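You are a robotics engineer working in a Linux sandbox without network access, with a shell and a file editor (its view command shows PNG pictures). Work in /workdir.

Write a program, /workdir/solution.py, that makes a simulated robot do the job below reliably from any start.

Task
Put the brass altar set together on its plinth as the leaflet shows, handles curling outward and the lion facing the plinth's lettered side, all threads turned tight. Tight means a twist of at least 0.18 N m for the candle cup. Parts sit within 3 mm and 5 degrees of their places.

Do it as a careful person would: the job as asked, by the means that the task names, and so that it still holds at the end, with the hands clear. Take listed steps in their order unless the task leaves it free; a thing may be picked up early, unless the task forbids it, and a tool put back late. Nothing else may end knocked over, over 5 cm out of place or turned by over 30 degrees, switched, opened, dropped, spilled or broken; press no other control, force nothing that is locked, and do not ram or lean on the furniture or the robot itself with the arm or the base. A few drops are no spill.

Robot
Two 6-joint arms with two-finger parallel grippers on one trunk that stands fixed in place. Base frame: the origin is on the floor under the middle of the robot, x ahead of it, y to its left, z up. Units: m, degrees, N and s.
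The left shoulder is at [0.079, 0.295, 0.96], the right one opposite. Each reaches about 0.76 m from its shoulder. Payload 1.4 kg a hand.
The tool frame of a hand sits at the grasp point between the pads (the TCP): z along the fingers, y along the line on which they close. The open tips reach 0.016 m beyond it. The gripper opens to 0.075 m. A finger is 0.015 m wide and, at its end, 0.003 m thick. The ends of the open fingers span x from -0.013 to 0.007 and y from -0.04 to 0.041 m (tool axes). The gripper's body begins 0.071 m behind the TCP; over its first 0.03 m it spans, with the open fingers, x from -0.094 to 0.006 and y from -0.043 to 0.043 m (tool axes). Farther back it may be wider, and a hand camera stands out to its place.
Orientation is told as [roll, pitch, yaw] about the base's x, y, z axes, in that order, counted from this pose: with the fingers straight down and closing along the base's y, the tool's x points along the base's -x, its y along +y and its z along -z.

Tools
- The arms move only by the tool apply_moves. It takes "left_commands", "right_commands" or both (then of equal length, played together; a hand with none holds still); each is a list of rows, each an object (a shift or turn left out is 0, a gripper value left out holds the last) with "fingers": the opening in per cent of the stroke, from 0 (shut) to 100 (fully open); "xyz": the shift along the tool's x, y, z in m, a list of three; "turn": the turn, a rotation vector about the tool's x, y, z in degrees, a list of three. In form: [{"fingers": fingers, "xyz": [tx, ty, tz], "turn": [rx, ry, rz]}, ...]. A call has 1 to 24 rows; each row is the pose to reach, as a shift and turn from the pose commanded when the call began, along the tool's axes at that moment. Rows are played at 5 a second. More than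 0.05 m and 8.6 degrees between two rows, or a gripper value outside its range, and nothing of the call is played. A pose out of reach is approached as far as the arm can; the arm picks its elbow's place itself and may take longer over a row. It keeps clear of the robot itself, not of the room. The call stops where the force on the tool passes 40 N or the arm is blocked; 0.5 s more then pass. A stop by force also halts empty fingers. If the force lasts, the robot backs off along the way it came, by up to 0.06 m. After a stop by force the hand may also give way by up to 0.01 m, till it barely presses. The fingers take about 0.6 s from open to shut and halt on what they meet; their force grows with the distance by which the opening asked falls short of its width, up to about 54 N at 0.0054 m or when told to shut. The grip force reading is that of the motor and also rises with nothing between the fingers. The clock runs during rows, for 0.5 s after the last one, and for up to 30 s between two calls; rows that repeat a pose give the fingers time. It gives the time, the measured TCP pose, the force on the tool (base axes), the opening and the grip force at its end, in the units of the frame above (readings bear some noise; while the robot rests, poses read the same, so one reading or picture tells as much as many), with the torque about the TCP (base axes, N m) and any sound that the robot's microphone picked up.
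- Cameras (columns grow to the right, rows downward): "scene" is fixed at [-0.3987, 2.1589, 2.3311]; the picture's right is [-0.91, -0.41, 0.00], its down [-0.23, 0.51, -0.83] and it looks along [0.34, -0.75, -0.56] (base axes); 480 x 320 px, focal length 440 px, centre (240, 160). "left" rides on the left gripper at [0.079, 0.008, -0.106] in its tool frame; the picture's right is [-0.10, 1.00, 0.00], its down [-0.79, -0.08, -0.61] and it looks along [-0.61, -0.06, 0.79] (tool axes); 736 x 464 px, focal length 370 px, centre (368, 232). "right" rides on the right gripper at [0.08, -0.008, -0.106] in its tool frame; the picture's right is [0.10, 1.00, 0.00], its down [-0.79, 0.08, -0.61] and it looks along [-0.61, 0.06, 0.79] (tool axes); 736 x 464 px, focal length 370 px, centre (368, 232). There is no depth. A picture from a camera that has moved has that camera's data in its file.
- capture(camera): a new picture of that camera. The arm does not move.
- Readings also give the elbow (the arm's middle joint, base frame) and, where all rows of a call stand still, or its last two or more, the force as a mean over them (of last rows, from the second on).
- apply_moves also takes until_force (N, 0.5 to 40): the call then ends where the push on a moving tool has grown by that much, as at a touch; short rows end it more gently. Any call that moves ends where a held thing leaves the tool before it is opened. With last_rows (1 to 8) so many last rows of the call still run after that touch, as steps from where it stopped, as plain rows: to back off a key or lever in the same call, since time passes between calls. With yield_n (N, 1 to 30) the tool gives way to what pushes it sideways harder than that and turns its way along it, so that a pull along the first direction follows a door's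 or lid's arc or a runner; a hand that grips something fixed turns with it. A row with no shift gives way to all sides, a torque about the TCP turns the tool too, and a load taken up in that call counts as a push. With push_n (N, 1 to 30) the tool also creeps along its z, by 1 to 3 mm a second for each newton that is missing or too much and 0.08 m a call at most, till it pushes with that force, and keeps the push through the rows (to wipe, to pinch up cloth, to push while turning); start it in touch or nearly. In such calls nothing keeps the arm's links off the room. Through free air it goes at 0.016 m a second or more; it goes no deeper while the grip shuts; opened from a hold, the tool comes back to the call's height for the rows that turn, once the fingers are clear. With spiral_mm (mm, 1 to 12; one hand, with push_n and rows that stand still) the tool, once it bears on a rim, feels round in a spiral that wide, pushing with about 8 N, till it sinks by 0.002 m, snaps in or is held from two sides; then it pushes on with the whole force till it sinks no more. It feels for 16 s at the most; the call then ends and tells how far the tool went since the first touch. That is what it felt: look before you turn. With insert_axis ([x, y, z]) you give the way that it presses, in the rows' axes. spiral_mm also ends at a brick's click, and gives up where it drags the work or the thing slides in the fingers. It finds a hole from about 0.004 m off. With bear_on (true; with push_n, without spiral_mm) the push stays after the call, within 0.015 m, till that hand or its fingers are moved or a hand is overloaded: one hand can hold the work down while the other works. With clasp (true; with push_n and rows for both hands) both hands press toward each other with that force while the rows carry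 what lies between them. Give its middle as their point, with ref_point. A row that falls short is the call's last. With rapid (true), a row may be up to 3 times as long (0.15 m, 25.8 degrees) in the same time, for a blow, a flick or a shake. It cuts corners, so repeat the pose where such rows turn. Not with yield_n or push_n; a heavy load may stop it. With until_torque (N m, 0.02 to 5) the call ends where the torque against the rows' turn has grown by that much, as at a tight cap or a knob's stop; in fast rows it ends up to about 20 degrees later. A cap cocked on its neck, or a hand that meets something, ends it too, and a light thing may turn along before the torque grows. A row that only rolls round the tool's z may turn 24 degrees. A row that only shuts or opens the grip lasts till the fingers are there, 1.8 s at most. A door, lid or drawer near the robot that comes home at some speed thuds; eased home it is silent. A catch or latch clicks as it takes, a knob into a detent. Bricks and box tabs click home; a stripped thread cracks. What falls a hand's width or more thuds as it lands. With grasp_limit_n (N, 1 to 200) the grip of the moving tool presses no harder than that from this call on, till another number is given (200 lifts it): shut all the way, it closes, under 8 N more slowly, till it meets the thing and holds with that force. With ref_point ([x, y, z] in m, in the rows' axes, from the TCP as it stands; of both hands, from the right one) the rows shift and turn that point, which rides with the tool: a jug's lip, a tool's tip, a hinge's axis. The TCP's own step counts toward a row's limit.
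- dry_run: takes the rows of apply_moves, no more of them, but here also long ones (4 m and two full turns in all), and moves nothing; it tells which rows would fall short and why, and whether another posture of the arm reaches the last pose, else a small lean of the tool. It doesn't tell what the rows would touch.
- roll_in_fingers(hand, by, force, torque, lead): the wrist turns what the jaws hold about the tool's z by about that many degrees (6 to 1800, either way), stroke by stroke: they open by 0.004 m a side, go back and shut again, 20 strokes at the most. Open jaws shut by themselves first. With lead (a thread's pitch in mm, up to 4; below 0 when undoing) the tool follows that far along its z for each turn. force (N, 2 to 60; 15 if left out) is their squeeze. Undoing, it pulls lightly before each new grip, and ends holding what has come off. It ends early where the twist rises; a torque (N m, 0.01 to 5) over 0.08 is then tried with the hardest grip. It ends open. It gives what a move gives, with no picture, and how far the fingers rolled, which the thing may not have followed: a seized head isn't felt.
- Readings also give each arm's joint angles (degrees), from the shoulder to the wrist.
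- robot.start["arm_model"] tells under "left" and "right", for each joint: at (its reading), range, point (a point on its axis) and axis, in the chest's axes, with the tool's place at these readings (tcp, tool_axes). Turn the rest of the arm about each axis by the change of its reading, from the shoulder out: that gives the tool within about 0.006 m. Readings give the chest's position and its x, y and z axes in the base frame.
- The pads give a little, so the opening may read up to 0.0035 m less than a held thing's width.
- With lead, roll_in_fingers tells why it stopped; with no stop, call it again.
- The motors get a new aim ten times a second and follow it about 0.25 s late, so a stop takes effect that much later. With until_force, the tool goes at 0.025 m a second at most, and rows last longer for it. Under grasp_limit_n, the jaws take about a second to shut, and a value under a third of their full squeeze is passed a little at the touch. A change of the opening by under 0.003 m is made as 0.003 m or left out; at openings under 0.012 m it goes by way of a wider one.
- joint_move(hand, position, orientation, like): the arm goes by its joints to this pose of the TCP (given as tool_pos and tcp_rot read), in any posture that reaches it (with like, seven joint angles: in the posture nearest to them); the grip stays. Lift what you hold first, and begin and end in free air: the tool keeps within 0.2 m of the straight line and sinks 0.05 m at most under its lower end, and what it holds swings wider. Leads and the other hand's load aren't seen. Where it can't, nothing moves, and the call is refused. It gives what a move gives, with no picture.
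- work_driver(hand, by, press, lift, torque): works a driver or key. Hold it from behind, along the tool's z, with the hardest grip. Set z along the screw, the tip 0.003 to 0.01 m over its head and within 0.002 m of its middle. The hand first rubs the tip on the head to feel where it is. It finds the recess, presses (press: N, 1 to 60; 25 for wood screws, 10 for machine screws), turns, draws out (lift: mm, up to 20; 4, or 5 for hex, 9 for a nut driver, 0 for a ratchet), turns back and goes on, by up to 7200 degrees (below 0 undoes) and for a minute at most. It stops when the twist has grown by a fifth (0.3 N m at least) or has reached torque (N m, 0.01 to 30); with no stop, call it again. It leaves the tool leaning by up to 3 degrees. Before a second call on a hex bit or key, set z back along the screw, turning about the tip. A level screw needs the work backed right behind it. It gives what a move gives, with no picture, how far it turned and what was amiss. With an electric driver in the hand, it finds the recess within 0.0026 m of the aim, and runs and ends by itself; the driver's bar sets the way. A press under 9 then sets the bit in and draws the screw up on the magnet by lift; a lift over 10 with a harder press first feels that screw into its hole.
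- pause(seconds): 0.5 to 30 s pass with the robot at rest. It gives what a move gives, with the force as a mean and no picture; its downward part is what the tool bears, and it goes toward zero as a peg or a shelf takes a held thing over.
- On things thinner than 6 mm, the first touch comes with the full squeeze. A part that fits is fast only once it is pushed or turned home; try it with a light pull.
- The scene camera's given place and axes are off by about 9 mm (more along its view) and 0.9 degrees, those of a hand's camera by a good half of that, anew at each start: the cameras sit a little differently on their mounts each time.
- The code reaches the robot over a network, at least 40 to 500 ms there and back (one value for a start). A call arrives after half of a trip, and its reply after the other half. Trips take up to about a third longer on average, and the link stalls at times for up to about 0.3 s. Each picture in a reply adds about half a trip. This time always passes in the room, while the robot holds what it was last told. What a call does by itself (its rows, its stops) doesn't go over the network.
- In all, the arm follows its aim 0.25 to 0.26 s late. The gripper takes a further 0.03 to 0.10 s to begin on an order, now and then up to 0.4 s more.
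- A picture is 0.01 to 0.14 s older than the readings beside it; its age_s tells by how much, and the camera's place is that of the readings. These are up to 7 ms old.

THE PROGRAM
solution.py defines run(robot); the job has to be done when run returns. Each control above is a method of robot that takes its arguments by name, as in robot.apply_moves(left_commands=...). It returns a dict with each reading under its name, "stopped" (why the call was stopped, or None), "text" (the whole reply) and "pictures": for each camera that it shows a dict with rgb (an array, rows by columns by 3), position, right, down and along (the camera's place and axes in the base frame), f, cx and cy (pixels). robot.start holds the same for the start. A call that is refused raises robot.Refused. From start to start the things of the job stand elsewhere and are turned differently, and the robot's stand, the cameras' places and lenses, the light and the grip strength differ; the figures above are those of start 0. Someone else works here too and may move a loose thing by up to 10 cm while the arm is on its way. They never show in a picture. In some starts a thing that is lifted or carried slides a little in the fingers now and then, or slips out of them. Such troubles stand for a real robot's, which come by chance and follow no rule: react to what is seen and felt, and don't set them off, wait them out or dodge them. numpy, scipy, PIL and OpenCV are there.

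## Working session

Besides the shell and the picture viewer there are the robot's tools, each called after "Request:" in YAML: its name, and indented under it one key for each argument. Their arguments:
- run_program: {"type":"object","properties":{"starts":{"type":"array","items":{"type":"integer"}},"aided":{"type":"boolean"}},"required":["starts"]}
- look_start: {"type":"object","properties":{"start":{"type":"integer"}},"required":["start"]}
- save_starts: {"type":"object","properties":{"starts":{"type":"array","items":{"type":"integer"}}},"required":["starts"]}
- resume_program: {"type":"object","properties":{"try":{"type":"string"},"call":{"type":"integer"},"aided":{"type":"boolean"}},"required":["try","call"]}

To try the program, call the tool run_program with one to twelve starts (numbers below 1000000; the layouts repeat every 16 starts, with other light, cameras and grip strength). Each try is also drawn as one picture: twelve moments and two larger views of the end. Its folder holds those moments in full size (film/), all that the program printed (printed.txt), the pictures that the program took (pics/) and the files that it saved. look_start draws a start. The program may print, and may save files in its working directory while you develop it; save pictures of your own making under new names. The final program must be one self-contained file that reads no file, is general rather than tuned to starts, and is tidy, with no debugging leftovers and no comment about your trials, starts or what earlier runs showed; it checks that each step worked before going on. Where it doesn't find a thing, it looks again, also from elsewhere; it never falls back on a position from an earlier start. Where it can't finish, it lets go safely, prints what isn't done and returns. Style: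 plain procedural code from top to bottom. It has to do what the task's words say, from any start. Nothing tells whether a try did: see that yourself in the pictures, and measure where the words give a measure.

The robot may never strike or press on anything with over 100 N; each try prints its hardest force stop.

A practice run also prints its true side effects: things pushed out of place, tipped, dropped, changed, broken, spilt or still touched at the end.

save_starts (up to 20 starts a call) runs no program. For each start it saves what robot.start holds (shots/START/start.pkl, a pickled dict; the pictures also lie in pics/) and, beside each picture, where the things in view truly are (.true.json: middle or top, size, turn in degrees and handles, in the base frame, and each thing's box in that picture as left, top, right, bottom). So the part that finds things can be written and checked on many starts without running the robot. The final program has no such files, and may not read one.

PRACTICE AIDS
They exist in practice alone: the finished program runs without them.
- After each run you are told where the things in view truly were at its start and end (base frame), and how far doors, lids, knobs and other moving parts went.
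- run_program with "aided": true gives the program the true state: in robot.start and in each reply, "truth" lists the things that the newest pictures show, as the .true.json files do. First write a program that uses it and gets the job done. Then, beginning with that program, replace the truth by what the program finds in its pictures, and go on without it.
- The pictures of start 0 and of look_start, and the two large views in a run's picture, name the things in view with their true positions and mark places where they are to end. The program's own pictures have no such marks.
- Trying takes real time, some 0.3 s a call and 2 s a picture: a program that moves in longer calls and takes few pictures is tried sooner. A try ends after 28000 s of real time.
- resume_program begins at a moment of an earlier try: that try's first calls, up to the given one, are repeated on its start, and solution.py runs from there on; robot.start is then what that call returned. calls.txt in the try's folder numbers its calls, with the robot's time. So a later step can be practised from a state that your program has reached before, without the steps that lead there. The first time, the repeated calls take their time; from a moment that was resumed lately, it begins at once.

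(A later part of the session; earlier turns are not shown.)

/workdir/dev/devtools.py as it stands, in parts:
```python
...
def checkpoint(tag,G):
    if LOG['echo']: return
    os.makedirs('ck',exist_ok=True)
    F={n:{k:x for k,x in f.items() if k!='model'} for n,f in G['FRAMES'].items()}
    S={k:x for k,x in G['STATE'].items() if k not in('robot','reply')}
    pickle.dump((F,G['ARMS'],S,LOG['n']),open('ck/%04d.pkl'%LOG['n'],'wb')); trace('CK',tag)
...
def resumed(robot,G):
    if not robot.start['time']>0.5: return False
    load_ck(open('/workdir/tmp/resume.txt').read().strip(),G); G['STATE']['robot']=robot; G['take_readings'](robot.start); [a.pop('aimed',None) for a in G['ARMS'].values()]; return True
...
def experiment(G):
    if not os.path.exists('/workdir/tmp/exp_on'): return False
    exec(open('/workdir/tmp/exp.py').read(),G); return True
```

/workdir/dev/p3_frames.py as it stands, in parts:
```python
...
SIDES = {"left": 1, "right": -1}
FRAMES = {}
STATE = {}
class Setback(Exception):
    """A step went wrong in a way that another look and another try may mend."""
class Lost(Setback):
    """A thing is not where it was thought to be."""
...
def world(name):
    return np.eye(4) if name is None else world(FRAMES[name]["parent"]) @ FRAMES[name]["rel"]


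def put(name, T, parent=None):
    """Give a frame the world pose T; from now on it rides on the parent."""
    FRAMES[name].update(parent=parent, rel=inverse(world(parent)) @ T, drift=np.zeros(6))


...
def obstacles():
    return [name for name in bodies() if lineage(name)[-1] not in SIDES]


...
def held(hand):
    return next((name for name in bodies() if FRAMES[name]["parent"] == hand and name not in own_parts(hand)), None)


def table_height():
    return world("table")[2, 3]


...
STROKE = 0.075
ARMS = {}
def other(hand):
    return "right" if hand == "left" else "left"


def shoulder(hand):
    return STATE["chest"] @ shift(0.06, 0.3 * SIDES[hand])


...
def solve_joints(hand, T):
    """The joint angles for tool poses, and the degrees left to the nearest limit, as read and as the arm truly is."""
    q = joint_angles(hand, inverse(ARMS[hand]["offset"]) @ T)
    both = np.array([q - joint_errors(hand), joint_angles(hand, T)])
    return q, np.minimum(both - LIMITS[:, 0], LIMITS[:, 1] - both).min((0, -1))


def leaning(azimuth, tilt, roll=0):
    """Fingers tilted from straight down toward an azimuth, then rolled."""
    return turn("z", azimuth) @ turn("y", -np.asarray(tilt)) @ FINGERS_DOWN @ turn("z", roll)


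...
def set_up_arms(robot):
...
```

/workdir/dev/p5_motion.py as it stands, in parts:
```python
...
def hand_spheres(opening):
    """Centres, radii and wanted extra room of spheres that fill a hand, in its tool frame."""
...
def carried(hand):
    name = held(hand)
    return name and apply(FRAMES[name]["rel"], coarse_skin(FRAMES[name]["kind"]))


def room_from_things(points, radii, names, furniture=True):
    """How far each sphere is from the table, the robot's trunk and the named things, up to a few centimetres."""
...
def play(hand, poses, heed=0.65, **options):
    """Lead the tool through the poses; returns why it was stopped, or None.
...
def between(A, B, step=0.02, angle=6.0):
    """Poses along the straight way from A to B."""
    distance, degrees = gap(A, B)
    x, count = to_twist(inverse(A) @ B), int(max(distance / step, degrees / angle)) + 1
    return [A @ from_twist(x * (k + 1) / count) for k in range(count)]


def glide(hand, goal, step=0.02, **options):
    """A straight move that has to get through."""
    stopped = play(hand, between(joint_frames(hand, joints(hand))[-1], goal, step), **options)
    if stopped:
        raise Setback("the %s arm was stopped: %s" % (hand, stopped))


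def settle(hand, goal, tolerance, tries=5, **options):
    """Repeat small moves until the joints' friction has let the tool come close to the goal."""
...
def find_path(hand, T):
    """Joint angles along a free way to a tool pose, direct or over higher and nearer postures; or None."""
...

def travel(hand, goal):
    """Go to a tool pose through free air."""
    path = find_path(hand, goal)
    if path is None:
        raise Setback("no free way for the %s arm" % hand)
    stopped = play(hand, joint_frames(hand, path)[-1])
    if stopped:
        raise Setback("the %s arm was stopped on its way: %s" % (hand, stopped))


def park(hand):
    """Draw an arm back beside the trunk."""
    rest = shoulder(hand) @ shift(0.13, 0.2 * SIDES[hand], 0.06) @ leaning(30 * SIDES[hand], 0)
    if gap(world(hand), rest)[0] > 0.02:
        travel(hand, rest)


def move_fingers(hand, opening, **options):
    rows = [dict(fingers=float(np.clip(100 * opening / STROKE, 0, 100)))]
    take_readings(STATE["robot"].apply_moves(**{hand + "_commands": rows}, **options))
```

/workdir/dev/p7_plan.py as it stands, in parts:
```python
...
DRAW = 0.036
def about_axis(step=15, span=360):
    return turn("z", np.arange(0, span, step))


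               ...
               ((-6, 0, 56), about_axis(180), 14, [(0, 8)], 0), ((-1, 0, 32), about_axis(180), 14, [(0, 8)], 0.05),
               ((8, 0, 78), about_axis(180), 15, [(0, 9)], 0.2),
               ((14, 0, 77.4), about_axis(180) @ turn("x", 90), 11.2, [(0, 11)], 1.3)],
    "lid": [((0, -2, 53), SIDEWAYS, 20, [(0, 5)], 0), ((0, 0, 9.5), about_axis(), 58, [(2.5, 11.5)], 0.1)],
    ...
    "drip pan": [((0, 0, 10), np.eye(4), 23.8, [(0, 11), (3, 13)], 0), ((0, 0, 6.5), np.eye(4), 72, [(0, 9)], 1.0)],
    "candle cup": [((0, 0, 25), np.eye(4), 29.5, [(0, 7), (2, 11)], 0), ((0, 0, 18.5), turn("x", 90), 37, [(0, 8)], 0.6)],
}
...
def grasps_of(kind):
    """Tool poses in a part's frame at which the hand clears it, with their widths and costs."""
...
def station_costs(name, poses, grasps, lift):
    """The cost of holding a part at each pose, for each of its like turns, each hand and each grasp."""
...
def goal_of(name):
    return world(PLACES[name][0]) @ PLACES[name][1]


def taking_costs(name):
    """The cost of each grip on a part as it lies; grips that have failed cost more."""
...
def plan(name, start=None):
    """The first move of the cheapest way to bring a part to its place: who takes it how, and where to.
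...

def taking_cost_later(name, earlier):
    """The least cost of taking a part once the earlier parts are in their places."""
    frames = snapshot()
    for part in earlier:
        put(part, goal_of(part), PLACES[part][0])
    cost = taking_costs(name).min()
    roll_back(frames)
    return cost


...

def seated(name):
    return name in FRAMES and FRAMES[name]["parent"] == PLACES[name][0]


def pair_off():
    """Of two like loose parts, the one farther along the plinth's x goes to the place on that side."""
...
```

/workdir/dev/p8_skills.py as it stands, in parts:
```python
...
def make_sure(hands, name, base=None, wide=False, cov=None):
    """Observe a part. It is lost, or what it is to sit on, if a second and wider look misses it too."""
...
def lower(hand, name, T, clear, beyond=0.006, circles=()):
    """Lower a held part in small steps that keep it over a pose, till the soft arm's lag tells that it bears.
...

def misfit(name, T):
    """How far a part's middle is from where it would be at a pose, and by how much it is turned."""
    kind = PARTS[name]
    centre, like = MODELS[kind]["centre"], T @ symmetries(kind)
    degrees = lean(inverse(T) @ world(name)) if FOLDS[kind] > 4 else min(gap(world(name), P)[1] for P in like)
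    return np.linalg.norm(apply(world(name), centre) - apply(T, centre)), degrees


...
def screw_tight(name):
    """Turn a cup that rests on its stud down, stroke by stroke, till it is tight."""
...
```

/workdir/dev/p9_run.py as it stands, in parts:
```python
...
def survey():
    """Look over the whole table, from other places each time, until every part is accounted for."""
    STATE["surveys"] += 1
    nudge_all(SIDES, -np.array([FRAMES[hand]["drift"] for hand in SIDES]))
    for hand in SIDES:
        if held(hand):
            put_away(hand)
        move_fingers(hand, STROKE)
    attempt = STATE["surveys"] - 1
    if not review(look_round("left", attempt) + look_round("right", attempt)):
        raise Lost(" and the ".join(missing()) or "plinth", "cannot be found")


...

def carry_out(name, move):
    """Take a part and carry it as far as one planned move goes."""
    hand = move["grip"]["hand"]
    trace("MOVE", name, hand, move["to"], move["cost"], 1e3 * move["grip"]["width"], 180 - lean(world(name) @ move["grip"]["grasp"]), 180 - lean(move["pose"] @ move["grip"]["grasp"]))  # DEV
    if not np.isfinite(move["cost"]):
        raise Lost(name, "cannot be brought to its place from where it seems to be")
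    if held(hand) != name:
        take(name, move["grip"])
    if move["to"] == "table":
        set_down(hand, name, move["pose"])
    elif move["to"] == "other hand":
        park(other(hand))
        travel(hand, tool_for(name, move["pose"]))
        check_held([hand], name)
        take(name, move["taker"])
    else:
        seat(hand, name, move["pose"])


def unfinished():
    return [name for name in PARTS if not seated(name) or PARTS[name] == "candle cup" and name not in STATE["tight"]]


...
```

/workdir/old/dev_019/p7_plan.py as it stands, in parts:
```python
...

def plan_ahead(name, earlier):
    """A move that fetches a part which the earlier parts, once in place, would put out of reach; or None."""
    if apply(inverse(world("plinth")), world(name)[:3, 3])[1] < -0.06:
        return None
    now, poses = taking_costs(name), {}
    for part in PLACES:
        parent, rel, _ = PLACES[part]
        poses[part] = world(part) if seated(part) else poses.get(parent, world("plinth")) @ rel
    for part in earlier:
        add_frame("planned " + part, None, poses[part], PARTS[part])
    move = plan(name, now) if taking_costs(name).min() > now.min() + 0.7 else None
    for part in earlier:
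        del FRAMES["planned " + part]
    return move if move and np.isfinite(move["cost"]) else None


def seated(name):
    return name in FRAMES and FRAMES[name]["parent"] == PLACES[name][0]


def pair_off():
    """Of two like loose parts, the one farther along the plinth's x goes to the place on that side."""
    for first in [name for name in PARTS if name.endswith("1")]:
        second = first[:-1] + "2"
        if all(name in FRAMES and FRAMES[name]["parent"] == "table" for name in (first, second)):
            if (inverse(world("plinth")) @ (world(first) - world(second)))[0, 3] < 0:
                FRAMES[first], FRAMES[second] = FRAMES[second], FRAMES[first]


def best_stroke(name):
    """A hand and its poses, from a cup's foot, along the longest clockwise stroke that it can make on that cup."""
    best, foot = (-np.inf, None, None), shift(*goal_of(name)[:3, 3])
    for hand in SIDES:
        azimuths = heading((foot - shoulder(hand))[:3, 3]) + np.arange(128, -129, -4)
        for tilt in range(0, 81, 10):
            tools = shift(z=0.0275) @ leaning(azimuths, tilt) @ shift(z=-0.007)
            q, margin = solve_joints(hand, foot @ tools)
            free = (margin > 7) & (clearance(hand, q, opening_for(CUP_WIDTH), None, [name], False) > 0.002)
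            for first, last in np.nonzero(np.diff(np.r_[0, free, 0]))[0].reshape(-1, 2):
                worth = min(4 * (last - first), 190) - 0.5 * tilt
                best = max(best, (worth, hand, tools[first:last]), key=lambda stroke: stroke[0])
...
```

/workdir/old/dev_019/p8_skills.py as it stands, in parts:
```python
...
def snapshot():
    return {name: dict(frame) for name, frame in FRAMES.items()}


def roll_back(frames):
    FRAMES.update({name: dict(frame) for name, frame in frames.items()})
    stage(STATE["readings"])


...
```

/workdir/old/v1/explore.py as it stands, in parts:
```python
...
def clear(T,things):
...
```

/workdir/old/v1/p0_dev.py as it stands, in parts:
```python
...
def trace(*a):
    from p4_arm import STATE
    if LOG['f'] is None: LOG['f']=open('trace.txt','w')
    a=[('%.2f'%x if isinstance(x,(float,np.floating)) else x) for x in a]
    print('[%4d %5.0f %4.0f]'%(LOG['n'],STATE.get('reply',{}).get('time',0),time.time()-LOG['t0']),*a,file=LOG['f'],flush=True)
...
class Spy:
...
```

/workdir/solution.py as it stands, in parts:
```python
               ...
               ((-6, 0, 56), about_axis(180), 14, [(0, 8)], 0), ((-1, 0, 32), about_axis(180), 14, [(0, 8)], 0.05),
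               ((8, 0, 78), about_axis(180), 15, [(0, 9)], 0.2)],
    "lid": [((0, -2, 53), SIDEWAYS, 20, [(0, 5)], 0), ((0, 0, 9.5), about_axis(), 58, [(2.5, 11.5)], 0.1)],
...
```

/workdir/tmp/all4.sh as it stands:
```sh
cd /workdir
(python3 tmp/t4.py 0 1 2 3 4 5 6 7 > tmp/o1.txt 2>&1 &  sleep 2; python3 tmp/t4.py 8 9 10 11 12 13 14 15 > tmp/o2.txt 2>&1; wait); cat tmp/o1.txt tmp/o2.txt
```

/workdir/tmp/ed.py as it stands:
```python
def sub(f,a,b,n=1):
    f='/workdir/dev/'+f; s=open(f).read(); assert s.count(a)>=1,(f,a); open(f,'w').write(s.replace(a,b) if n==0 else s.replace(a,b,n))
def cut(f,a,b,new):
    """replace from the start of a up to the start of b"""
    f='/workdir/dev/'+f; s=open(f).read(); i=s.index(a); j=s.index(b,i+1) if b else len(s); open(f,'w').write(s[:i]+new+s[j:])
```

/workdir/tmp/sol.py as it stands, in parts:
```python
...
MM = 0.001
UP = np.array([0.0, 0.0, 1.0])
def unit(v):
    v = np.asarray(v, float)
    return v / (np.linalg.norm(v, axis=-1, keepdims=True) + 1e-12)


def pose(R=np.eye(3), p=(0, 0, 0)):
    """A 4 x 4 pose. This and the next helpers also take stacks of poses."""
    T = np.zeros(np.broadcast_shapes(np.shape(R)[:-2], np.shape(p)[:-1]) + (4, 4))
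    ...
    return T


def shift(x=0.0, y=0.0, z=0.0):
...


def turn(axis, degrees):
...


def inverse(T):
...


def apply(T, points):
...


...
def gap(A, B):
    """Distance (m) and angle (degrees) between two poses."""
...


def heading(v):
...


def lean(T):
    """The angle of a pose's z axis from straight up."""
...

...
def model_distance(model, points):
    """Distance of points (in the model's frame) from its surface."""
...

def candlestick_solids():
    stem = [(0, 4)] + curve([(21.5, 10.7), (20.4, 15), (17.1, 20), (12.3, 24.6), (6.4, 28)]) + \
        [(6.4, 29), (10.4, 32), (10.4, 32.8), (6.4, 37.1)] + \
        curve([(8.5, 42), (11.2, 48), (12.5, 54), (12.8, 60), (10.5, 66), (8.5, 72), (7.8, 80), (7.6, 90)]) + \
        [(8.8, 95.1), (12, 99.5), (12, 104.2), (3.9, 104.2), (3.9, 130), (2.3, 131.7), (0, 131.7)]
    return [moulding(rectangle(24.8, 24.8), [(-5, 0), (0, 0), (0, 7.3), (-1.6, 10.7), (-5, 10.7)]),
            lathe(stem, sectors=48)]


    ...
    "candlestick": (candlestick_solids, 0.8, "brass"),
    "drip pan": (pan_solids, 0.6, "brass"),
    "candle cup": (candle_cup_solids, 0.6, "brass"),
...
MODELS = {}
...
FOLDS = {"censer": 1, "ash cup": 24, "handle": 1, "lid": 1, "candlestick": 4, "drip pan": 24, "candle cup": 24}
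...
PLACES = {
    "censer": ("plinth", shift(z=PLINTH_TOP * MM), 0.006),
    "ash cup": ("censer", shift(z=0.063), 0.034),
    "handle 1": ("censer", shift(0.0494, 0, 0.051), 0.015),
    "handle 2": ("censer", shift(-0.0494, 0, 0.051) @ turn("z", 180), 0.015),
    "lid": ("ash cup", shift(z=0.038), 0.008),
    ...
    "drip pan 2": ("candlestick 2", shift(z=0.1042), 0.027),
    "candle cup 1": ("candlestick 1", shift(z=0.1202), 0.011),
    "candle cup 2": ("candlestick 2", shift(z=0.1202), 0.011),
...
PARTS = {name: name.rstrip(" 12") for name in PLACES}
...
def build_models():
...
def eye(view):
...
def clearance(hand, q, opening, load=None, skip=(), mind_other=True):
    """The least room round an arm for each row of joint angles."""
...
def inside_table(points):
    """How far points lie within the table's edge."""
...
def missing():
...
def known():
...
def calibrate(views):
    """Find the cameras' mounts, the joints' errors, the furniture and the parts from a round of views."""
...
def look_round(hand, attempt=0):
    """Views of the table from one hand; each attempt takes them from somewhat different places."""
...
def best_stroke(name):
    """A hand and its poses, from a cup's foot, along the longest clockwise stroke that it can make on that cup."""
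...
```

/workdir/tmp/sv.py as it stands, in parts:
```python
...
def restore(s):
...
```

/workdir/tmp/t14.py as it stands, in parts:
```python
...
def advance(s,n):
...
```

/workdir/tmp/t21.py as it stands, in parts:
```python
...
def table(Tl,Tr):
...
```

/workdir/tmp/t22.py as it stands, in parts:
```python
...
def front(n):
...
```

```bash
cd /workdir; python3 - <<'E'
import sys; sys.path.insert(0,'tmp')
from ed import *
sub('p7_plan.py','((0, 0, 18.5), turn("x", 90), 37, [(0, 8)], 0.6)]','((0, 0, 18.5), turn("x", 90), 37, [(0, 8), (0, 18)], 0.6)]')
E
cat > tmp/t25.py <<'E'
from t22 import *
advance(15,'censer'); g=grasps_of('handle'); print(len(g[0]),np.unique(g[1],return_counts=True)); front('handle 2')
n='handle 2'; k=np.abs(g[1]-0.0112)<1e-5; T=world(n)@g[0][k]; q,m=solve_joints('left',T); r=clearance('left',q,0.019,None,[n],False)
for a in zip(180-lean(T),m,r*1e3,q): print(*a)
advance(0,'censer'); n='candle cup 1'; W=world(n); print(world('plinth')[:3,3])
for d in (0.015,0.03,0.045,0.06,0.075):
    put(n,shift(-d,d*0.4)@W,'table'); print(d,taking_costs(n).min()); front(n)
E
python3 tmp/t25.py
```

```text
547 (array([0.01, 0.01, 0.01, 0.01, 0.01, 0.01, 0.01, 0.01]), array([  2,  38, 188,  41,  25,  40, 152,  61]))
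   left 3.8 -10.8 8 30 [7.0, 75.0, 34.0, 64.0, 61.0, -80.0]
   left 3.6 -1.0 8 40 [4.0, 74.0, 39.0, 60.0, 50.0, -82.0]
   left 3.5 8.0 8 50 [1.0, 73.0, 45.0, 54.0, 40.0, -83.0]
1.615945696413263 -16.26573734846884 -14.586619205772877 [16.05 86.09 13.76 78.6  90.46 15.96]
11.615835116412825 -16.26573734846884 -1.6906614745852244 [16.91 85.51 13.76 69.6  93.36 16.49]
21.61582665173276 -16.23921488820876 0.31764410596365034 [17.86 76.24 33.1  50.   96.47 16.59]
161.6158066479348 -48.50649764971803 -172.50143782887721 [  17.53  131.73   13.76 -127.89   95.41  163.39]
171.61579299504183 -49.19249316848257 -158.34963206980873 [  16.61  129.66   13.76 -135.37   92.36  163.64]
178.38405430358674 -56.456281278443925 -141.886747950215 [  15.79  127.32   13.76 -142.63   89.54  164.3 ]
178.38405430358674 -56.456281278443925 -141.886747950215 [  15.79  127.32   13.76 -142.63   89.54  164.3 ]
168.38416488358718 -63.58882380498483 -123.36504968912273 [  15.08  124.78   13.76 -149.77   86.99  165.3 ]
158.3841733482672 -70.64977446882091 -103.01741145004702 [  14.48  122.07   13.76 -156.83   84.73  166.58]
158.3841733482672 -75.70453239821487 -141.77361768637647 [  16.42  127.31   13.76 -161.88   84.03  -15.24]
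148.3841765994739 -77.6821524530362 -81.07412888181494 [  13.99  119.24   13.76 -163.86   82.74  168.1 ]
148.3841765994739 -83.01397893188457 -123.24451478862693 [  15.63  124.76   13.76 -169.19   81.91  -13.32]
138.38417840285425 -84.71723874964698 -58.16969606280327 [  13.61  116.32   13.76 -170.9    81.05  169.82]
138.38417840285425 -90.27875463800416 -102.8204808227326 [  14.94  122.05   13.76 -176.46   80.18  -11.21]
128.38417960889115 -91.77823117291317 -58.37886366248131 [  13.32  113.34   13.76 -177.96   79.65  171.7 ]
128.38417960889115 -97.52020122829447 -80.75504279653718 [  14.37  119.2    13.76 -183.7    78.84   -8.97]
118.38418051931036 -98.88294568499825 -41.95257607102394 [  13.14  110.32   13.76 -185.06   78.53  173.73]
118.38418051931036 -104.75094883361137 -64.07781038116285 [  13.9   116.26   13.76 -190.93   77.86   -6.65]
108.38418127133716 -106.04584688302634 -37.65706461096484 [  13.05  107.3    13.76 -192.22   77.7   175.87]
108.38418127133716 -111.97888014239427 -54.62321783602238 [  13.54  113.26   13.76 -198.16   77.24   -4.3 ]
98.38418194010254 -113.27965980679735 -37.887001831787266 [  13.06  104.3    13.76 -199.46   77.17  178.1 ]
98.38418194010254 -119.20996507255344 -58.10337006300688 [  13.28  110.24   13.76 -205.39   76.95   -1.94]
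88.38418257498866 -65.26594978003257 -34.982135185897086 [  13.16  101.36   13.76  153.23   76.93 -179.6 ]
88.38418257498866 -59.463733255143836 -55.73148704320192 [ 13.11 107.21  13.76 147.37  76.98   0.39]
78.38418321622218 -59.28099975642496 -28.589795919573206 [  13.35   98.5    13.76  145.81   77.01 -177.26]
78.38418321622218 -52.183439932905316 -47.354589986871865 [ 13.04 104.21  13.76 140.11  77.32   2.67]
68.38418390568748 -56.93911755102195 -18.519657891888013 [  13.65   95.78   13.76  138.28   77.41 -174.9 ]
68.38418390568748 -44.8746544260662 -53.96439995470405 [ 13.07 101.28  13.76 132.83  77.95   4.87]
58.384184698734614 -54.613068688138696 -21.95898092351854 [  14.05   93.23   13.76  130.62   78.15 -172.56]
58.384184698734614 -37.521634423970454 -41.90746291988484 [ 13.19  98.45  13.76 125.5   78.88   6.98]
48.38418568490545 -52.33982506931247 -8.742432267069816 [  14.55   90.91   13.76  122.8    79.25 -170.26]
48.38418568490545 -30.10245468276709 -22.50911855623012 [ 13.41  95.74  13.76 118.1   80.09   8.95]
38.38418703739876 -50.16322522848594 -14.608793064951897 [  15.16   88.89   13.76  114.77   80.72 -168.06]
38.38418703739876 -22.58683065436368 -17.733807122795845 [ 13.73  93.22  13.76 110.61  81.59  10.78]
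28.384189164415005 -48.13549366741822 -14.10755804926157 [  15.89   87.24   13.76  106.47   82.58 -166.01]
28.384189164415005 -16.26573734846884 -14.870367169976234 [ 14.15  90.92  13.76 102.99  83.38  12.44]
18.38419335206521 -46.318799078338714 -13.193928740918636 [  16.72   86.08   13.76   97.83   84.84 -164.17]
18.38419335206521 -16.26573734846884 -14.971081324517726 [14.67 88.91 13.76 95.17 85.46 13.88]
8.38420700495817 -16.26573734846884 -14.623578742146492 [15.31 87.26 13.76 87.07 87.83 15.07]
1.615945696413263 -16.26573734846884 -14.586619205772877 [16.05 86.09 13.76 78.6  90.46 15.96]
[0.58 0.15 0.74]
0.015 inf
   left -4.0 -2.2 30 40 [17.0, 77.0, 42.0, 23.0, 105.0, 107.0]
   left -4.4 4.4 30 41 [16.0, 76.0, 46.0, 18.0, 99.0, 106.0]
   left -4.8 7.5 30 41 [14.0, 76.0, 48.0, 15.0, 93.0, 104.0]
   left -5.0 12.3 30 51 [16.0, 74.0, 52.0, 6.0, 70.0, -74.0]
   left -5.1 14.2 30 57 [13.0, 75.0, 53.0, 2.0, 58.0, -75.0]
0.03 inf
   left -4.0 8.8 30 40 [17.0, 71.0, 54.0, 16.0, 105.0, 107.0]
   left -4.4 10.4 30 41 [16.0, 71.0, 57.0, 13.0, 99.0, 105.0]
   left -4.7 13.4 30 44 [20.0, 72.0, 52.0, 11.0, 88.0, -71.0]
   left -4.9 18.6 30 46 [19.0, 71.0, 57.0, 7.0, 82.0, -72.0]
   left -5.0 24.3 30 51 [15.0, 69.0, 61.0, 1.0, 70.0, -74.0]
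   left -6.5 25.4 30 54 [14.0, 70.0, 62.0, -1.0, 64.0, -74.0]
   left -9.1 25.5 30 57 [12.0, 70.0, 62.0, -3.0, 58.0, -75.0]
0.045 1.7310879084262192
   left 5.0 7.8 37 42 [15.0, 71.0, 48.0, 18.0, 89.0, 15.0]
   left -4.0 8.9 30 40 [17.0, 67.0, 64.0, 12.0, 105.0, 107.0]
   left -4.4 12.3 30 41 [23.0, 72.0, 51.0, 16.0, 99.0, -69.0]
   left -4.6 19.8 30 42 [22.0, 70.0, 58.0, 11.0, 93.0, -70.0]
   left -4.7 25.2 30 44 [20.0, 68.0, 62.0, 6.0, 87.0, -71.0]
   left -4.9 29.1 30 46 [19.0, 66.0, 65.0, 3.0, 82.0, -72.0]
   left -5.0 31.8 30 48 [17.0, 66.0, 68.0, -0.0, 76.0, -73.0]
   left -5.7 33.6 30 51 [15.0, 66.0, 70.0, -3.0, 70.0, -74.0]
   left -7.1 34.4 30 54 [14.0, 66.0, 70.0, -5.0, 64.0, -75.0]
   left -10.1 34.5 30 57 [12.0, 67.0, 70.0, -7.0, 58.0, -75.0]
0.06 1.0188206601127228
   left 7.3 3.5 37 38 [15.0, 72.0, 45.0, 26.0, 87.0, 14.0]
   left 5.0 21.2 37 42 [15.0, 66.0, 59.0, 13.0, 89.0, 15.0]
   left -6.3 24.4 30 41 [23.0, 68.0, 61.0, 11.0, 99.0, -69.0]
   left -6.8 30.0 30 42 [22.0, 65.0, 66.0, 6.0, 93.0, -70.0]
   left -7.6 34.3 30 44 [20.0, 64.0, 70.0, 2.0, 87.0, -71.0]
   left -8.7 38.5 30 48 [17.0, 63.0, 74.0, -4.0, 75.0, -73.0]
   left -9.2 42.2 30 54 [13.0, 63.0, 77.0, -9.0, 63.0, -75.0]
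0.075 0.955443497181458
   left 7.9 -4.1 37 33 [14.0, 73.0, 41.0, 34.0, 86.0, 13.0]
   left 7.3 18.6 37 38 [14.0, 66.0, 56.0, 20.0, 87.0, 14.0]
   left 5.9 31.1 37 42 [15.0, 62.0, 67.0, 8.0, 89.0, 15.0]
   left -5.2 40.4 37 47 [15.0, 59.0, 76.0, -2.0, 90.0, 15.0]
   left -9.0 53.8 37 57 [16.0, 58.0, 88.0, -23.0, 94.0, 15.0]
```

```bash
cd /workdir; python3 - <<'E'
import sys; sys.path.insert(0,'tmp')
from ed import *
sub('p7_plan.py',"""((8, 0, 78), about_axis(180), 15, [(0, 9)], 0.2),
               ((14, 0, 77.4), about_axis(180) @ turn("x", 90), 11.2, [(0, 11)], 1.3)],""","((8, 0, 78), about_axis(180), 15, [(0, 9)], 0.2)],")
cut('p7_plan.py','def taking_cost_later(','def seated(','''def plan_ahead(name, earlier):
    """A move that fetches a part which the earlier parts, once in place, would put out of reach; or None.

    Its cost is infinite where the part can be taken neither now nor then."""
    now, frames = taking_costs(name), snapshot()
    for part in earlier:
        put(part, goal_of(part), PLACES[part][0])
    later = taking_costs(name).min()
    FRAMES.update({"former " + part: frames[part] for part in earlier})
    move = plan(name, now) if later > now.min() + 0.7 else None
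    for part in earlier:
        del FRAMES["former " + part]
    roll_back(frames)
    if not np.isfinite(min(now.min(), later)):
        return dict(cost=np.inf)
    return move if move and np.isfinite(move["cost"]) else None


def drawing_stroke(name):
    """A hand, its pose with shut fingers on top of a low part, and the shift that draws it to a handier place."""
    model, W, best = MODELS[PARTS[name]], world(name), (np.inf, None, None, None)
    centre, (points, radii, _) = apply(W, model["centre"]), hand_spheres(0)
    others, rolls = [body for body in obstacles() if body != name], FOLDS[PARTS[name]] > 4 and abs(W[2, 2]) < 0.5
    for hand in SIDES if centre[2] < table_height() + 0.022 else ():
        for azimuth in heading(centre - shoulder(hand)[:3, 3]) + np.arange(-90, 91, 15):
            tilt, roll, past = (x.ravel() for x in np.meshgrid(np.arange(25, 76, 5), np.arange(-105, 106, 15), [12, 18, 24]))
            tools = shift(*centre) @ turn("z", azimuth) @ shift(x=past * MM) @ leaning(0, tilt, roll) @ shift(z=-0.016)
            near = np.nonzero(solve_joints(hand, shift(z=0.02) @ tools)[1] > 3)[0]
            tools, costs = tools[near], (0.02 * tilt - 0.04 * past)[near]
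            for _ in range(45):
                gaps = model_distance(model, apply(inverse(W) @ tools, points).reshape(-1, 3)).reshape(-1, len(radii)) - radii
                tools[gaps.min(1) < 0, 2, 3] += MM
            pull = apply(turn("z", azimuth), [-DRAW, 0, 0])
            there = shift(*pull) @ W
            q, margin = solve_joints(hand, np.array([shift(z=0.02), shift(z=-0.005), shift(*pull - 0.005 * UP)]) @ tools[:, None])
            good = (margin.min(1) > 2) & (gaps.min(1) < 1.5 * MM) & (points[gaps.argmin(1), 2] > -0.02)
            good[good] = clearance(hand, q[good].reshape(-1, 6), 0, None, [name], False).reshape(-1, 3).min(1) > 0
            skin = apply(there, model["skin"])
            if good.any() and room_from_things(skin, 0.0, others, False).min() > 0.003 and inside_table(skin).min() > 0.02:
                k = np.nonzero(good)[0][costs[good].argmin()]
                cost = costs[k] + min(station_costs(name, there[None], grasps_of(PARTS[name]), 0.025).min(), 2) \\
                    + 30 * min(np.linalg.norm((there - shoulder(side))[:2, 3]) for side in SIDES) \\
                    + 2 * rolls * abs(np.sin(2 * np.radians(azimuth - heading(W[:, 2]))))
                best = min(best, (cost, hand, tools[k], pull), key=lambda stroke: stroke[0])
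    return best[1:]


''')
sub('p8_skills.py','''def misfit(name, T):''','''def draw_nearer(name, hand, T, pull):
    """Press shut fingers on a low part and draw it over the table."""
    centre = MODELS[PARTS[name]]["centre"]
    before = apply(world(name), centre)
    park(other(hand))
    move_fingers(hand, 0)
    travel(hand, shift(z=0.02) @ T)
    settle(hand, shift(z=0.02) @ T, 0.003)
    make_sure([hand], name, wide=True)
    if np.linalg.norm(apply(world(name), centre) - before) > 0.008:
        raise Setback("the %s is not quite where it was" % name)
    STATE["doubted"].add(name)
    lower(hand, hand + " palm", shift(*apply(world(name), centre) - before) @ T, 0.004, 0.005)
    pressed = shift(z=-0.006) @ world(hand)
    play(hand, between(pressed, shift(*pull) @ pressed, 0.003), heed=0)
    glide(hand, shift(z=0.025) @ world(hand), 0.008)
    put(name, shift(*0.75 * pull) @ world(name), "table")


def misfit(name, T):''')
sub('p5_motion.py','''def travel(hand, goal):
    """Go to a tool pose through free air."""
    path = find_path(hand, goal)
    if path is None:
''','''def edge_away(hand):
    """Make the short straight move that gains an arm the most room."""
    steps = unit(np.random.default_rng(0).normal(size=(80, 1, 3))) * np.array([[0.008], [0.016], [0.028], [0.04]])
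    poses = pose(p=steps) @ world(hand)
    q, margin = solve_joints(hand, poses)
    room = clearance(hand, q.reshape(-1, 6), ARMS[hand]["opening"], carried(hand)).reshape(-1, 4)
    glide(hand, poses[np.argmax(room.min(1) + np.minimum(room[:, -1], 0.03) - (margin.min(1) < 0)), -1], 0.008)


def travel(hand, goal):
    """Go to a tool pose through free air."""
    path = find_path(hand, goal)
    if path is None:
        edge_away(hand)
        path = find_path(hand, goal)
    if path is None:
''')
cut('p9_run.py','def carry_out(name, move):','    if held(hand) != name:','''def carry_out(name, move):
    """Take a part and carry it as far as one planned move goes."""
    hand = move["grip"]["hand"]
    trace("MOVE", name, hand, move["to"], move["cost"], 1e3 * move["grip"]["width"], 180 - lean(world(name) @ move["grip"]["grasp"]), 180 - lean(move["pose"] @ move["grip"]["grasp"]))  # DEV
''')
cut('p9_run.py','def unfinished():',None,'''def make_way(name):
    """Draw a part that no grip can take to a handier place, or else clear a neighbour away. Tells whether it did."""
    hand, T, pull = drawing_stroke(name)
    if hand:
        trace("DRAW", name, hand, 180 - lean(T), pull * 1e3, apply(world(name), MODELS[PARTS[name]]["centre"]) * 1e3)  # DEV
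        draw_nearer(name, hand, T, pull)
        return True
    for part in sorted(known(), key=lambda part: gap(world(part), world(name))[0])[1:]:
        if FRAMES[part]["parent"] == "table" and gap(world(part), world(name))[0] < 0.13:
            move = plan(part, taking_costs(part))
            if np.isfinite(move["cost"]):
                carry_out(part, move)
                return True
    return False


def unfinished():
    return [name for name in PARTS if not seated(name) or PARTS[name] == "candle cup" and name not in STATE["tight"]]


def next_step():
    """Do the next thing that the leaflet asks for, or first fetch a part that it would put out of reach."""
    left, holding = unfinished(), [held(hand) for hand in SIDES if held(hand)]
    checkpoint(left[0], globals())  # DEV
    if holding not in ([], left[:1]):
        return survey()
    if seated(left[0]):
        return screw_tight(left[0])
    for k, name in enumerate(left):
        if k and not holding and not seated(name) and apply(inverse(world("plinth")), world(name)[:3, 3])[1] > -0.06:
            move = plan_ahead(name, left[:k])
            if move and np.isfinite(move["cost"]):
                return carry_out(name, move)
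            if move and make_way(name):
                return None
    move = plan(left[0])
    if np.isfinite(move["cost"]):
        carry_out(left[0], move)
    elif holding or not make_way(left[0]):
        raise Lost(left[0], "cannot be brought to its place from where it seems to be")


def get_bearings(robot):
    """Calibrate from a round of views, taken anew from elsewhere where that fails. Tells whether it worked."""
    for attempt in range(4):
        FRAMES.clear()
        set_up_arms(robot)
        try:
            for hand in SIDES:
                move_fingers(hand, STROKE)
            calibrate(look_round("left", attempt) + look_round("right", attempt))
            pair_off()
            return True
        except Exception as trouble:
            trace("SETBACK", traceback.format_exc())  # DEV
            print("Setback:", trouble)
    return False


def assemble():
    """Work through the leaflet, looking the table over anew whenever something is in doubt, and at the end."""
    setbacks, unsure = [], bool(missing())
    for _ in range(90):
        try:
            if unsure or STATE["doubted"] or not unfinished():
                survey()
                unsure = False
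                if not unfinished():
                    return
            else:
                next_step()
        except Exception as trouble:
            trace("SETBACK", trouble if isinstance(trouble, Setback) else traceback.format_exc())  # DEV
            print("Setback:", trouble)
            setbacks.append(unfinished()[:1])
            if isinstance(trouble, Lost) and trouble.name in FRAMES:
                STATE["doubted"].add(trouble.name)
            unsure = unsure or not isinstance(trouble, Setback) or setbacks.count(setbacks[-1]) % 3 == 0
            if len(setbacks) > 20 or setbacks.count(setbacks[-1]) > 12:
                return


def withdraw():
    """Set down what the hands still hold, and draw both arms back."""
    for action, hand in [(put_away, hand) for hand in SIDES if held(hand)] + [(park, hand) for hand in SIDES]:
        try:
            action(hand)
        except Exception as trouble:
            print("Setback:", trouble)


def run(robot):
    build_models()
    STATE.update(failures=[], tight=set(), doubted=set(), surveys=0)
    robot = Spy(robot)  # DEV
    if resumed(robot, globals()): experiment(globals()) or assemble()  # DEV
    else:  # DEV
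     if get_bearings(robot):  # DEV
        assemble()  # DEV
    #FINAL if get_bearings(robot):
    #FINAL     assemble()
    withdraw()
    print("Not done: " + ", ".join(unfinished()) if unfinished() else "The altar set is put together.")
''')
sub('p9_run.py','''        raise Lost(" and the ".join(missing()) or "plinth", "cannot be found")''','''        raise Setback("the %s cannot be found" % (" and the ".join(missing()) or "plinth"))''')
E
cat dev/build.py dev/p0_dev.py
```

```text
import glob,sys,re
final='final' in sys.argv
s='\n'.join(open(f).read().strip('\n')+'\n\n' for f in sorted(glob.glob('/workdir/dev/p[0-9]_*.py')))
if final: s=''.join(l for l in s.splitlines(True) if '# DEV' not in l)
s=re.sub(r'\n{4,}','\n\n\n',s).strip('\n')+'\n'
open('/workdir/solution.py' if final or 'go' in sys.argv else '/workdir/tmp/sol.py','w').write(s)
if 'go' in sys.argv: open('/workdir/tmp/sol.py','w').write(s)
import os; os.environ['OPENBLAS_NUM_THREADS']='1'  # DEV
import sys; sys.path.insert(0,'/workdir/dev')  # DEV
from devtools import trace, Spy, snap, checkpoint, resumed, dump, experiment  # DEV
```

```bash
cd /workdir; python3 - <<'E'
import sys; sys.path.insert(0,'tmp')
from ed import *
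sub('p9_run.py','setbacks, unsure = [], bool(missing())','setbacks, unsure = [], False')
sub('p9_run.py','if unsure or STATE["doubted"] or not unfinished():','if unsure or missing() or STATE["doubted"] or not unfinished():')
sub('p9_run.py','if isinstance(trouble, Lost) and trouble.name in FRAMES:','if isinstance(trouble, Lost):')
sub('p0_dev.py',"import sys; sys.path","import sys, traceback; sys.path")
sub('build.py',"if final: s=''.join(l for l in s.splitlines(True) if '# DEV' not in l)","if final: s=''.join(l.replace('#FINAL ','') for l in s.splitlines(True) if '# DEV' not in l)")
E
cat > tmp/t4.py <<'E'
from sv import *
def desc(n,m):
    g=m['grip']; a=180-lean(world(n)@g['grasp']); b=180-lean(m['pose']@g['grasp'])
    return ' %s%.1f w%.0f %.0f>%s%.0f'%(g['hand'][0].upper(),m['cost'],g['width']*1e3,a,m['to'][0],b)
def drawit(n,out):
    h,T,pull=drawing_stroke(n)
    if h is None: out.append('NODRAW '+n); return False
    out.append('DRAW %s %s%.0f'%(n,h[0].upper(),180-lean(T))); put(n,shift(*pull*(0.5 if 'cup' in n else 1))@world(n),'table'); return True
for s in map(int,sys.argv[1:]):
    restore(s); out=[]; t0=time.time(); pair_off(); L=list(PARTS)
    for i,n in enumerate(L):
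        for j in range(i+1,len(L)):
          for rep in range(6):
            if apply(inverse(world("plinth")), world(L[j])[:3, 3])[1] < -0.06: break
            m=plan_ahead(L[j],L[i:j])
            if not m: break
            if np.isfinite(m['cost']): out.append('FETCH '+L[j]+desc(L[j],m)); put(L[j],m['pose'],'table')
            elif not drawit(L[j],out): break
        o=n+':'
        for it in range(6):
            m=plan(n)
            if not np.isfinite(m['cost']):
                if drawit(n,out): continue
                o+=' FAIL'; break
            o+=desc(n,m)
            if m['to']=='place': break
            if m['to']=='table': put(n,m['pose'],'table')
            else:
                k=m['taker']; put(n,world(k['hand'])@inverse(k['grasp']),k['hand']); ARMS[k['hand']].update({'width':k['width']})
        put(n,goal_of(n)@(shift(z=0.005) if 'candle cup' in n else np.eye(4)),PLACES[n][0]); out.append(o)
        if 'candle cup' in n:
            h,st=best_stroke(n); out.append('screw %s %d'%(h,0 if h is None else 4*len(st)))
    print(s,round(time.time()-t0),'|'.join(out).replace('candlestick ','st').replace('candle cup ','cup').replace('drip pan ','pan').replace('handle ','h'),flush=True)
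E
timeout 570 bash tmp/all4.sh
```

```text
0 94 DRAW cup1 L50|DRAW cup1 L45|DRAW cup1 L45|FETCH cup1 L5.8 w37 42>t11|censer: L0.1 w57 49>p50|ash cup: L0.2 w58 35>p35|h1: L2.4 w8 20>o74 R0.4 w14 2>p80|h2: L3.5 w7 40>t40 L1.9 w9 10>p80|lid: L0.1 w20 40>p40|st1: R0.6 w25 40>p40|st2: L0.9 w25 60>p60|pan1: L0.3 w24 41>p40|pan2: L0.3 w24 35>p35|cup1: L0.4 w30 4>p80|screw right 132|cup2: L0.2 w30 34>p45|screw left 148
1 122 censer: L1.3 w57 70>t70 L0.3 w57 70>p70|ash cup: L0.2 w58 35>p35|h1: L2.4 w8 30>o60 R0.5 w14 3>p80|h2: L2.7 w9 10>p80|lid: L1.1 w20 10>t10 L0.1 w20 30>p30|st1: R0.6 w25 50>p50|st2: L1.7 w24 71>p70|pan1: L0.3 w24 35>p35|pan2: L0.3 w24 35>p35|cup1: L1.3 w30 31>t31 R0.2 w30 29>p50|screw right 128|cup2: L1.4 w30 31>t31 L0.2 w30 34>p45|screw left 148
2 21 censer: L0.0 w57 40>p40|ash cup: L0.5 w58 50>p50|h1: L2.1 w8 20>o54 R0.1 w14 1>p50|h2: R2.1 w8 30>o61 L0.1 w14 8>p40|lid: L0.0 w20 40>p40|st1: R0.7 w25 60>p60|st2: R1.2 w24 70>p70|pan1: R0.3 w24 36>p35|pan2: R0.6 w24 51>p50|cup1: R0.3 w30 29>p50|screw right 148|cup2: L1.3 w30 26>p80|screw left 156
3 148 FETCH cup2 L1.1 w30 39>t40|censer: L0.0 w57 39>p40|ash cup: L0.2 w58 35>p35|h1: L3.1 w8 40>o56 R0.2 w14 1>p60|h2: L2.6 w9 10>p80|lid: L0.0 w20 30>p30|st1: R0.5 w25 40>p40|st2: R1.5 w24 80>p80|pan1: R0.3 w24 36>p35|pan2: L0.3 w24 35>p35|cup1: L1.3 w30 31>t31 R0.2 w30 34>p45|screw left 132|cup2: L0.0 w30 35>p35|screw left 208
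4 16 DRAW pan2 R50|censer: L0.3 w57 40>p40|ash cup: L0.2 w58 35>p35|h1: R2.2 w8 10>o33 L0.2 w14 1>p40|h2: L1.8 w9 10>p80|lid: L0.4 w20 20>p20|st1: R0.5 w25 40>p40|st2: L0.6 w25 50>p50|pan1: R0.4 w24 45>p45|pan2: R1.7 w24 50>t50 L0.3 w24 35>p35|cup1: R0.2 w30 39>p40|screw right 148|cup2: L0.2 w30 44>p35|screw left 172
5 65 censer: L0.0 w57 40>p40|ash cup: L0.2 w58 35>p35|h1: L2.2 w8 20>o58 R0.2 w14 3>p60|h2: R2.1 w8 20>o33 L0.2 w14 3>p40|lid: L0.1 w20 30>p30|st1: R0.7 w25 60>p60|st2: L1.1 w24 60>p60|pan1: R0.3 w24 35>p35|pan2: R1.5 w24 1>t0 L0.3 w24 35>p35|cup1: R0.2 w30 39>p40|screw right 140|cup2: R1.4 w30 55>t25 L0.0 w30 35>p35|screw left 164
6 32 censer: L1.0 w57 59>t60 L0.0 w57 40>p40|ash cup: L0.2 w58 35>p35|h1: L2.3 w8 29>o28 R0.3 w14 3>p70|h2: L3.2 w7 40>t40 R1.6 w9 10>p80|lid: L1.1 w20 0>t0 L0.1 w20 30>p30|st1: R0.5 w25 40>p40|st2: L1.5 w24 80>p80|pan1: R0.3 w24 41>p40|pan2: L0.3 w24 40>p40|cup1: L0.8 w30 40>p40|screw right 140|cup2: L0.5 w30 54>p25|screw left 156
7 13 censer: L0.1 w57 50>p50|ash cup: L0.3 w58 45>p45|h1: L2.2 w8 1>o83 R0.3 w14 5>p70|h2: L3.2 w8 10>t10 L1.5 w9 10>p80|lid: L0.1 w20 50>p50|st1: R0.5 w25 40>p40|st2: L1.2 w24 70>p70|pan1: R0.3 w24 41>p40|pan2: L0.3 w24 45>p45|cup1: R0.4 w30 12>p75|screw right 140|cup2: L0.3 w30 5>p75|screw left 124
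8 24 censer: L0.0 w57 40>p40|ash cup: L0.2 w58 35>p35|h1: L2.2 w8 1>o20 R0.1 w14 1>p50|h2: L3.8 w8 1>o44 R1.9 w14 1>p60|lid: L0.7 w58 20>p20|st1: R0.5 w16 30>p30|st2: L0.6 w25 50>p50|pan1: L0.3 w24 35>p35|pan2: L0.3 w24 36>p35|cup1: L0.2 w30 29>p50|screw left 224|cup2: L0.8 w30 11>p80|screw left 236
9 66 censer: L0.3 w57 40>p40|ash cup: L0.2 w58 35>p35|h1: L2.2 w8 30>o40 R0.2 w14 2>p60|h2: L1.6 w9 10>p80|lid: L1.4 w58 20>p20|st1: R0.3 w16 40>p40|st2: R0.7 w25 60>p60|pan1: R0.3 w24 36>p35|pan2: R0.4 w24 50>p50|cup1: R0.2 w30 34>p45|screw right 156|cup2: L1.3 w30 36>t36 R0.2 w30 25>p55|screw left 228
10 102 FETCH cup2 R1.5 w30 38>t36|censer: L0.2 w57 30>p30|ash cup: L0.2 w58 35>p35|h1: R2.2 w8 1>o86 L0.1 w15 5>p40|h2: R1.5 w8 1>p90|lid: L0.0 w20 30>p30|st1: R0.5 w25 40>p40|st2: R1.3 w24 80>p80|pan1: R0.3 w24 36>p35|pan2: L0.3 w24 35>p35|cup1: R0.7 w30 16>p90|screw left 136|cup2: L0.3 w30 44>p35|screw left 220
11 25 censer: L1.0 w57 59>t60 L0.0 w57 40>p40|ash cup: L0.2 w58 35>p35|h1: R2.1 w8 1>o20 L0.1 w14 3>p30|h2: L2.3 w10 20>p70|lid: L0.5 w58 30>p30|st1: R0.5 w25 40>p40|st2: L0.7 w25 60>p60|pan1: R0.3 w24 36>p35|pan2: L0.3 w24 40>p40|cup1: L0.3 w30 44>p35|screw left 156|cup2: L0.2 w30 39>p40|screw left 232
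12 24 censer: L0.0 w57 40>p40|ash cup: L0.2 w58 35>p35|h1: L2.0 w8 1>o46 R0.1 w14 3>p40|h2: L2.0 w9 9>p80|lid: L1.1 w20 40>t40 R0.1 w20 50>p50|st1: R0.1 w16 40>p40|st2: R0.7 w25 60>p60|pan1: L0.3 w24 35>p35|pan2: R0.7 w24 51>p50|cup1: R0.3 w30 19>p60|screw right 164|cup2: L0.6 w30 26>p60|screw left 224
13 26 FETCH lid L1.5 w20 50>t50|censer: L1.0 w57 50>t50 L0.0 w57 40>p40|ash cup: L0.2 w58 35>p35|h1: R2.5 w8 30>o42 L0.3 w15 6>p70|h2: R3.3 w8 51>t50 R1.4 w8 1>p90|lid: L0.5 w58 30>p30|st1: R0.5 w25 40>p40|st2: R1.3 w24 80>p80|pan1: R0.3 w24 41>p40|pan2: L0.3 w24 35>p35|cup1: R0.3 w30 34>p45|screw right 140|cup2: L0.3 w30 19>p60|screw left 144
14 27 FETCH pan2 L1.7 w24 40>t40|censer: L1.1 w57 59>t60 L0.0 w57 40>p40|ash cup: L0.2 w58 40>p40|h1: L2.2 w8 20>o32 R0.3 w14 2>p70|h2: L2.4 w9 9>p80|lid: L1.2 w58 20>p20|st1: R0.5 w25 40>p40|st2: L0.6 w25 40>p40|pan1: L0.3 w24 36>p35|pan2: L0.3 w24 35>p35|cup1: R0.2 w30 24>p55|screw left 148|cup2: L0.3 w30 4>p80|screw left 176
15 102 DRAW h2 L25|FETCH cup2 L1.4 w30 38>t36|censer: L0.1 w57 49>p50|ash cup: L0.2 w58 35>p35|h1: R2.1 w8 20>o31 L0.2 w14 2>p30|h2: L3.3 w8 30>t30 R1.5 w9 10>p80|lid: L0.5 w58 30>p30|st1: R0.3 w16 40>p40|st2: L0.7 w25 60>p60|pan1: R0.3 w24 36>p35|pan2: L0.3 w24 35>p35|cup1: R0.3 w30 39>p40|screw right 148|cup2: L0.2 w30 29>p50|screw left 224
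```

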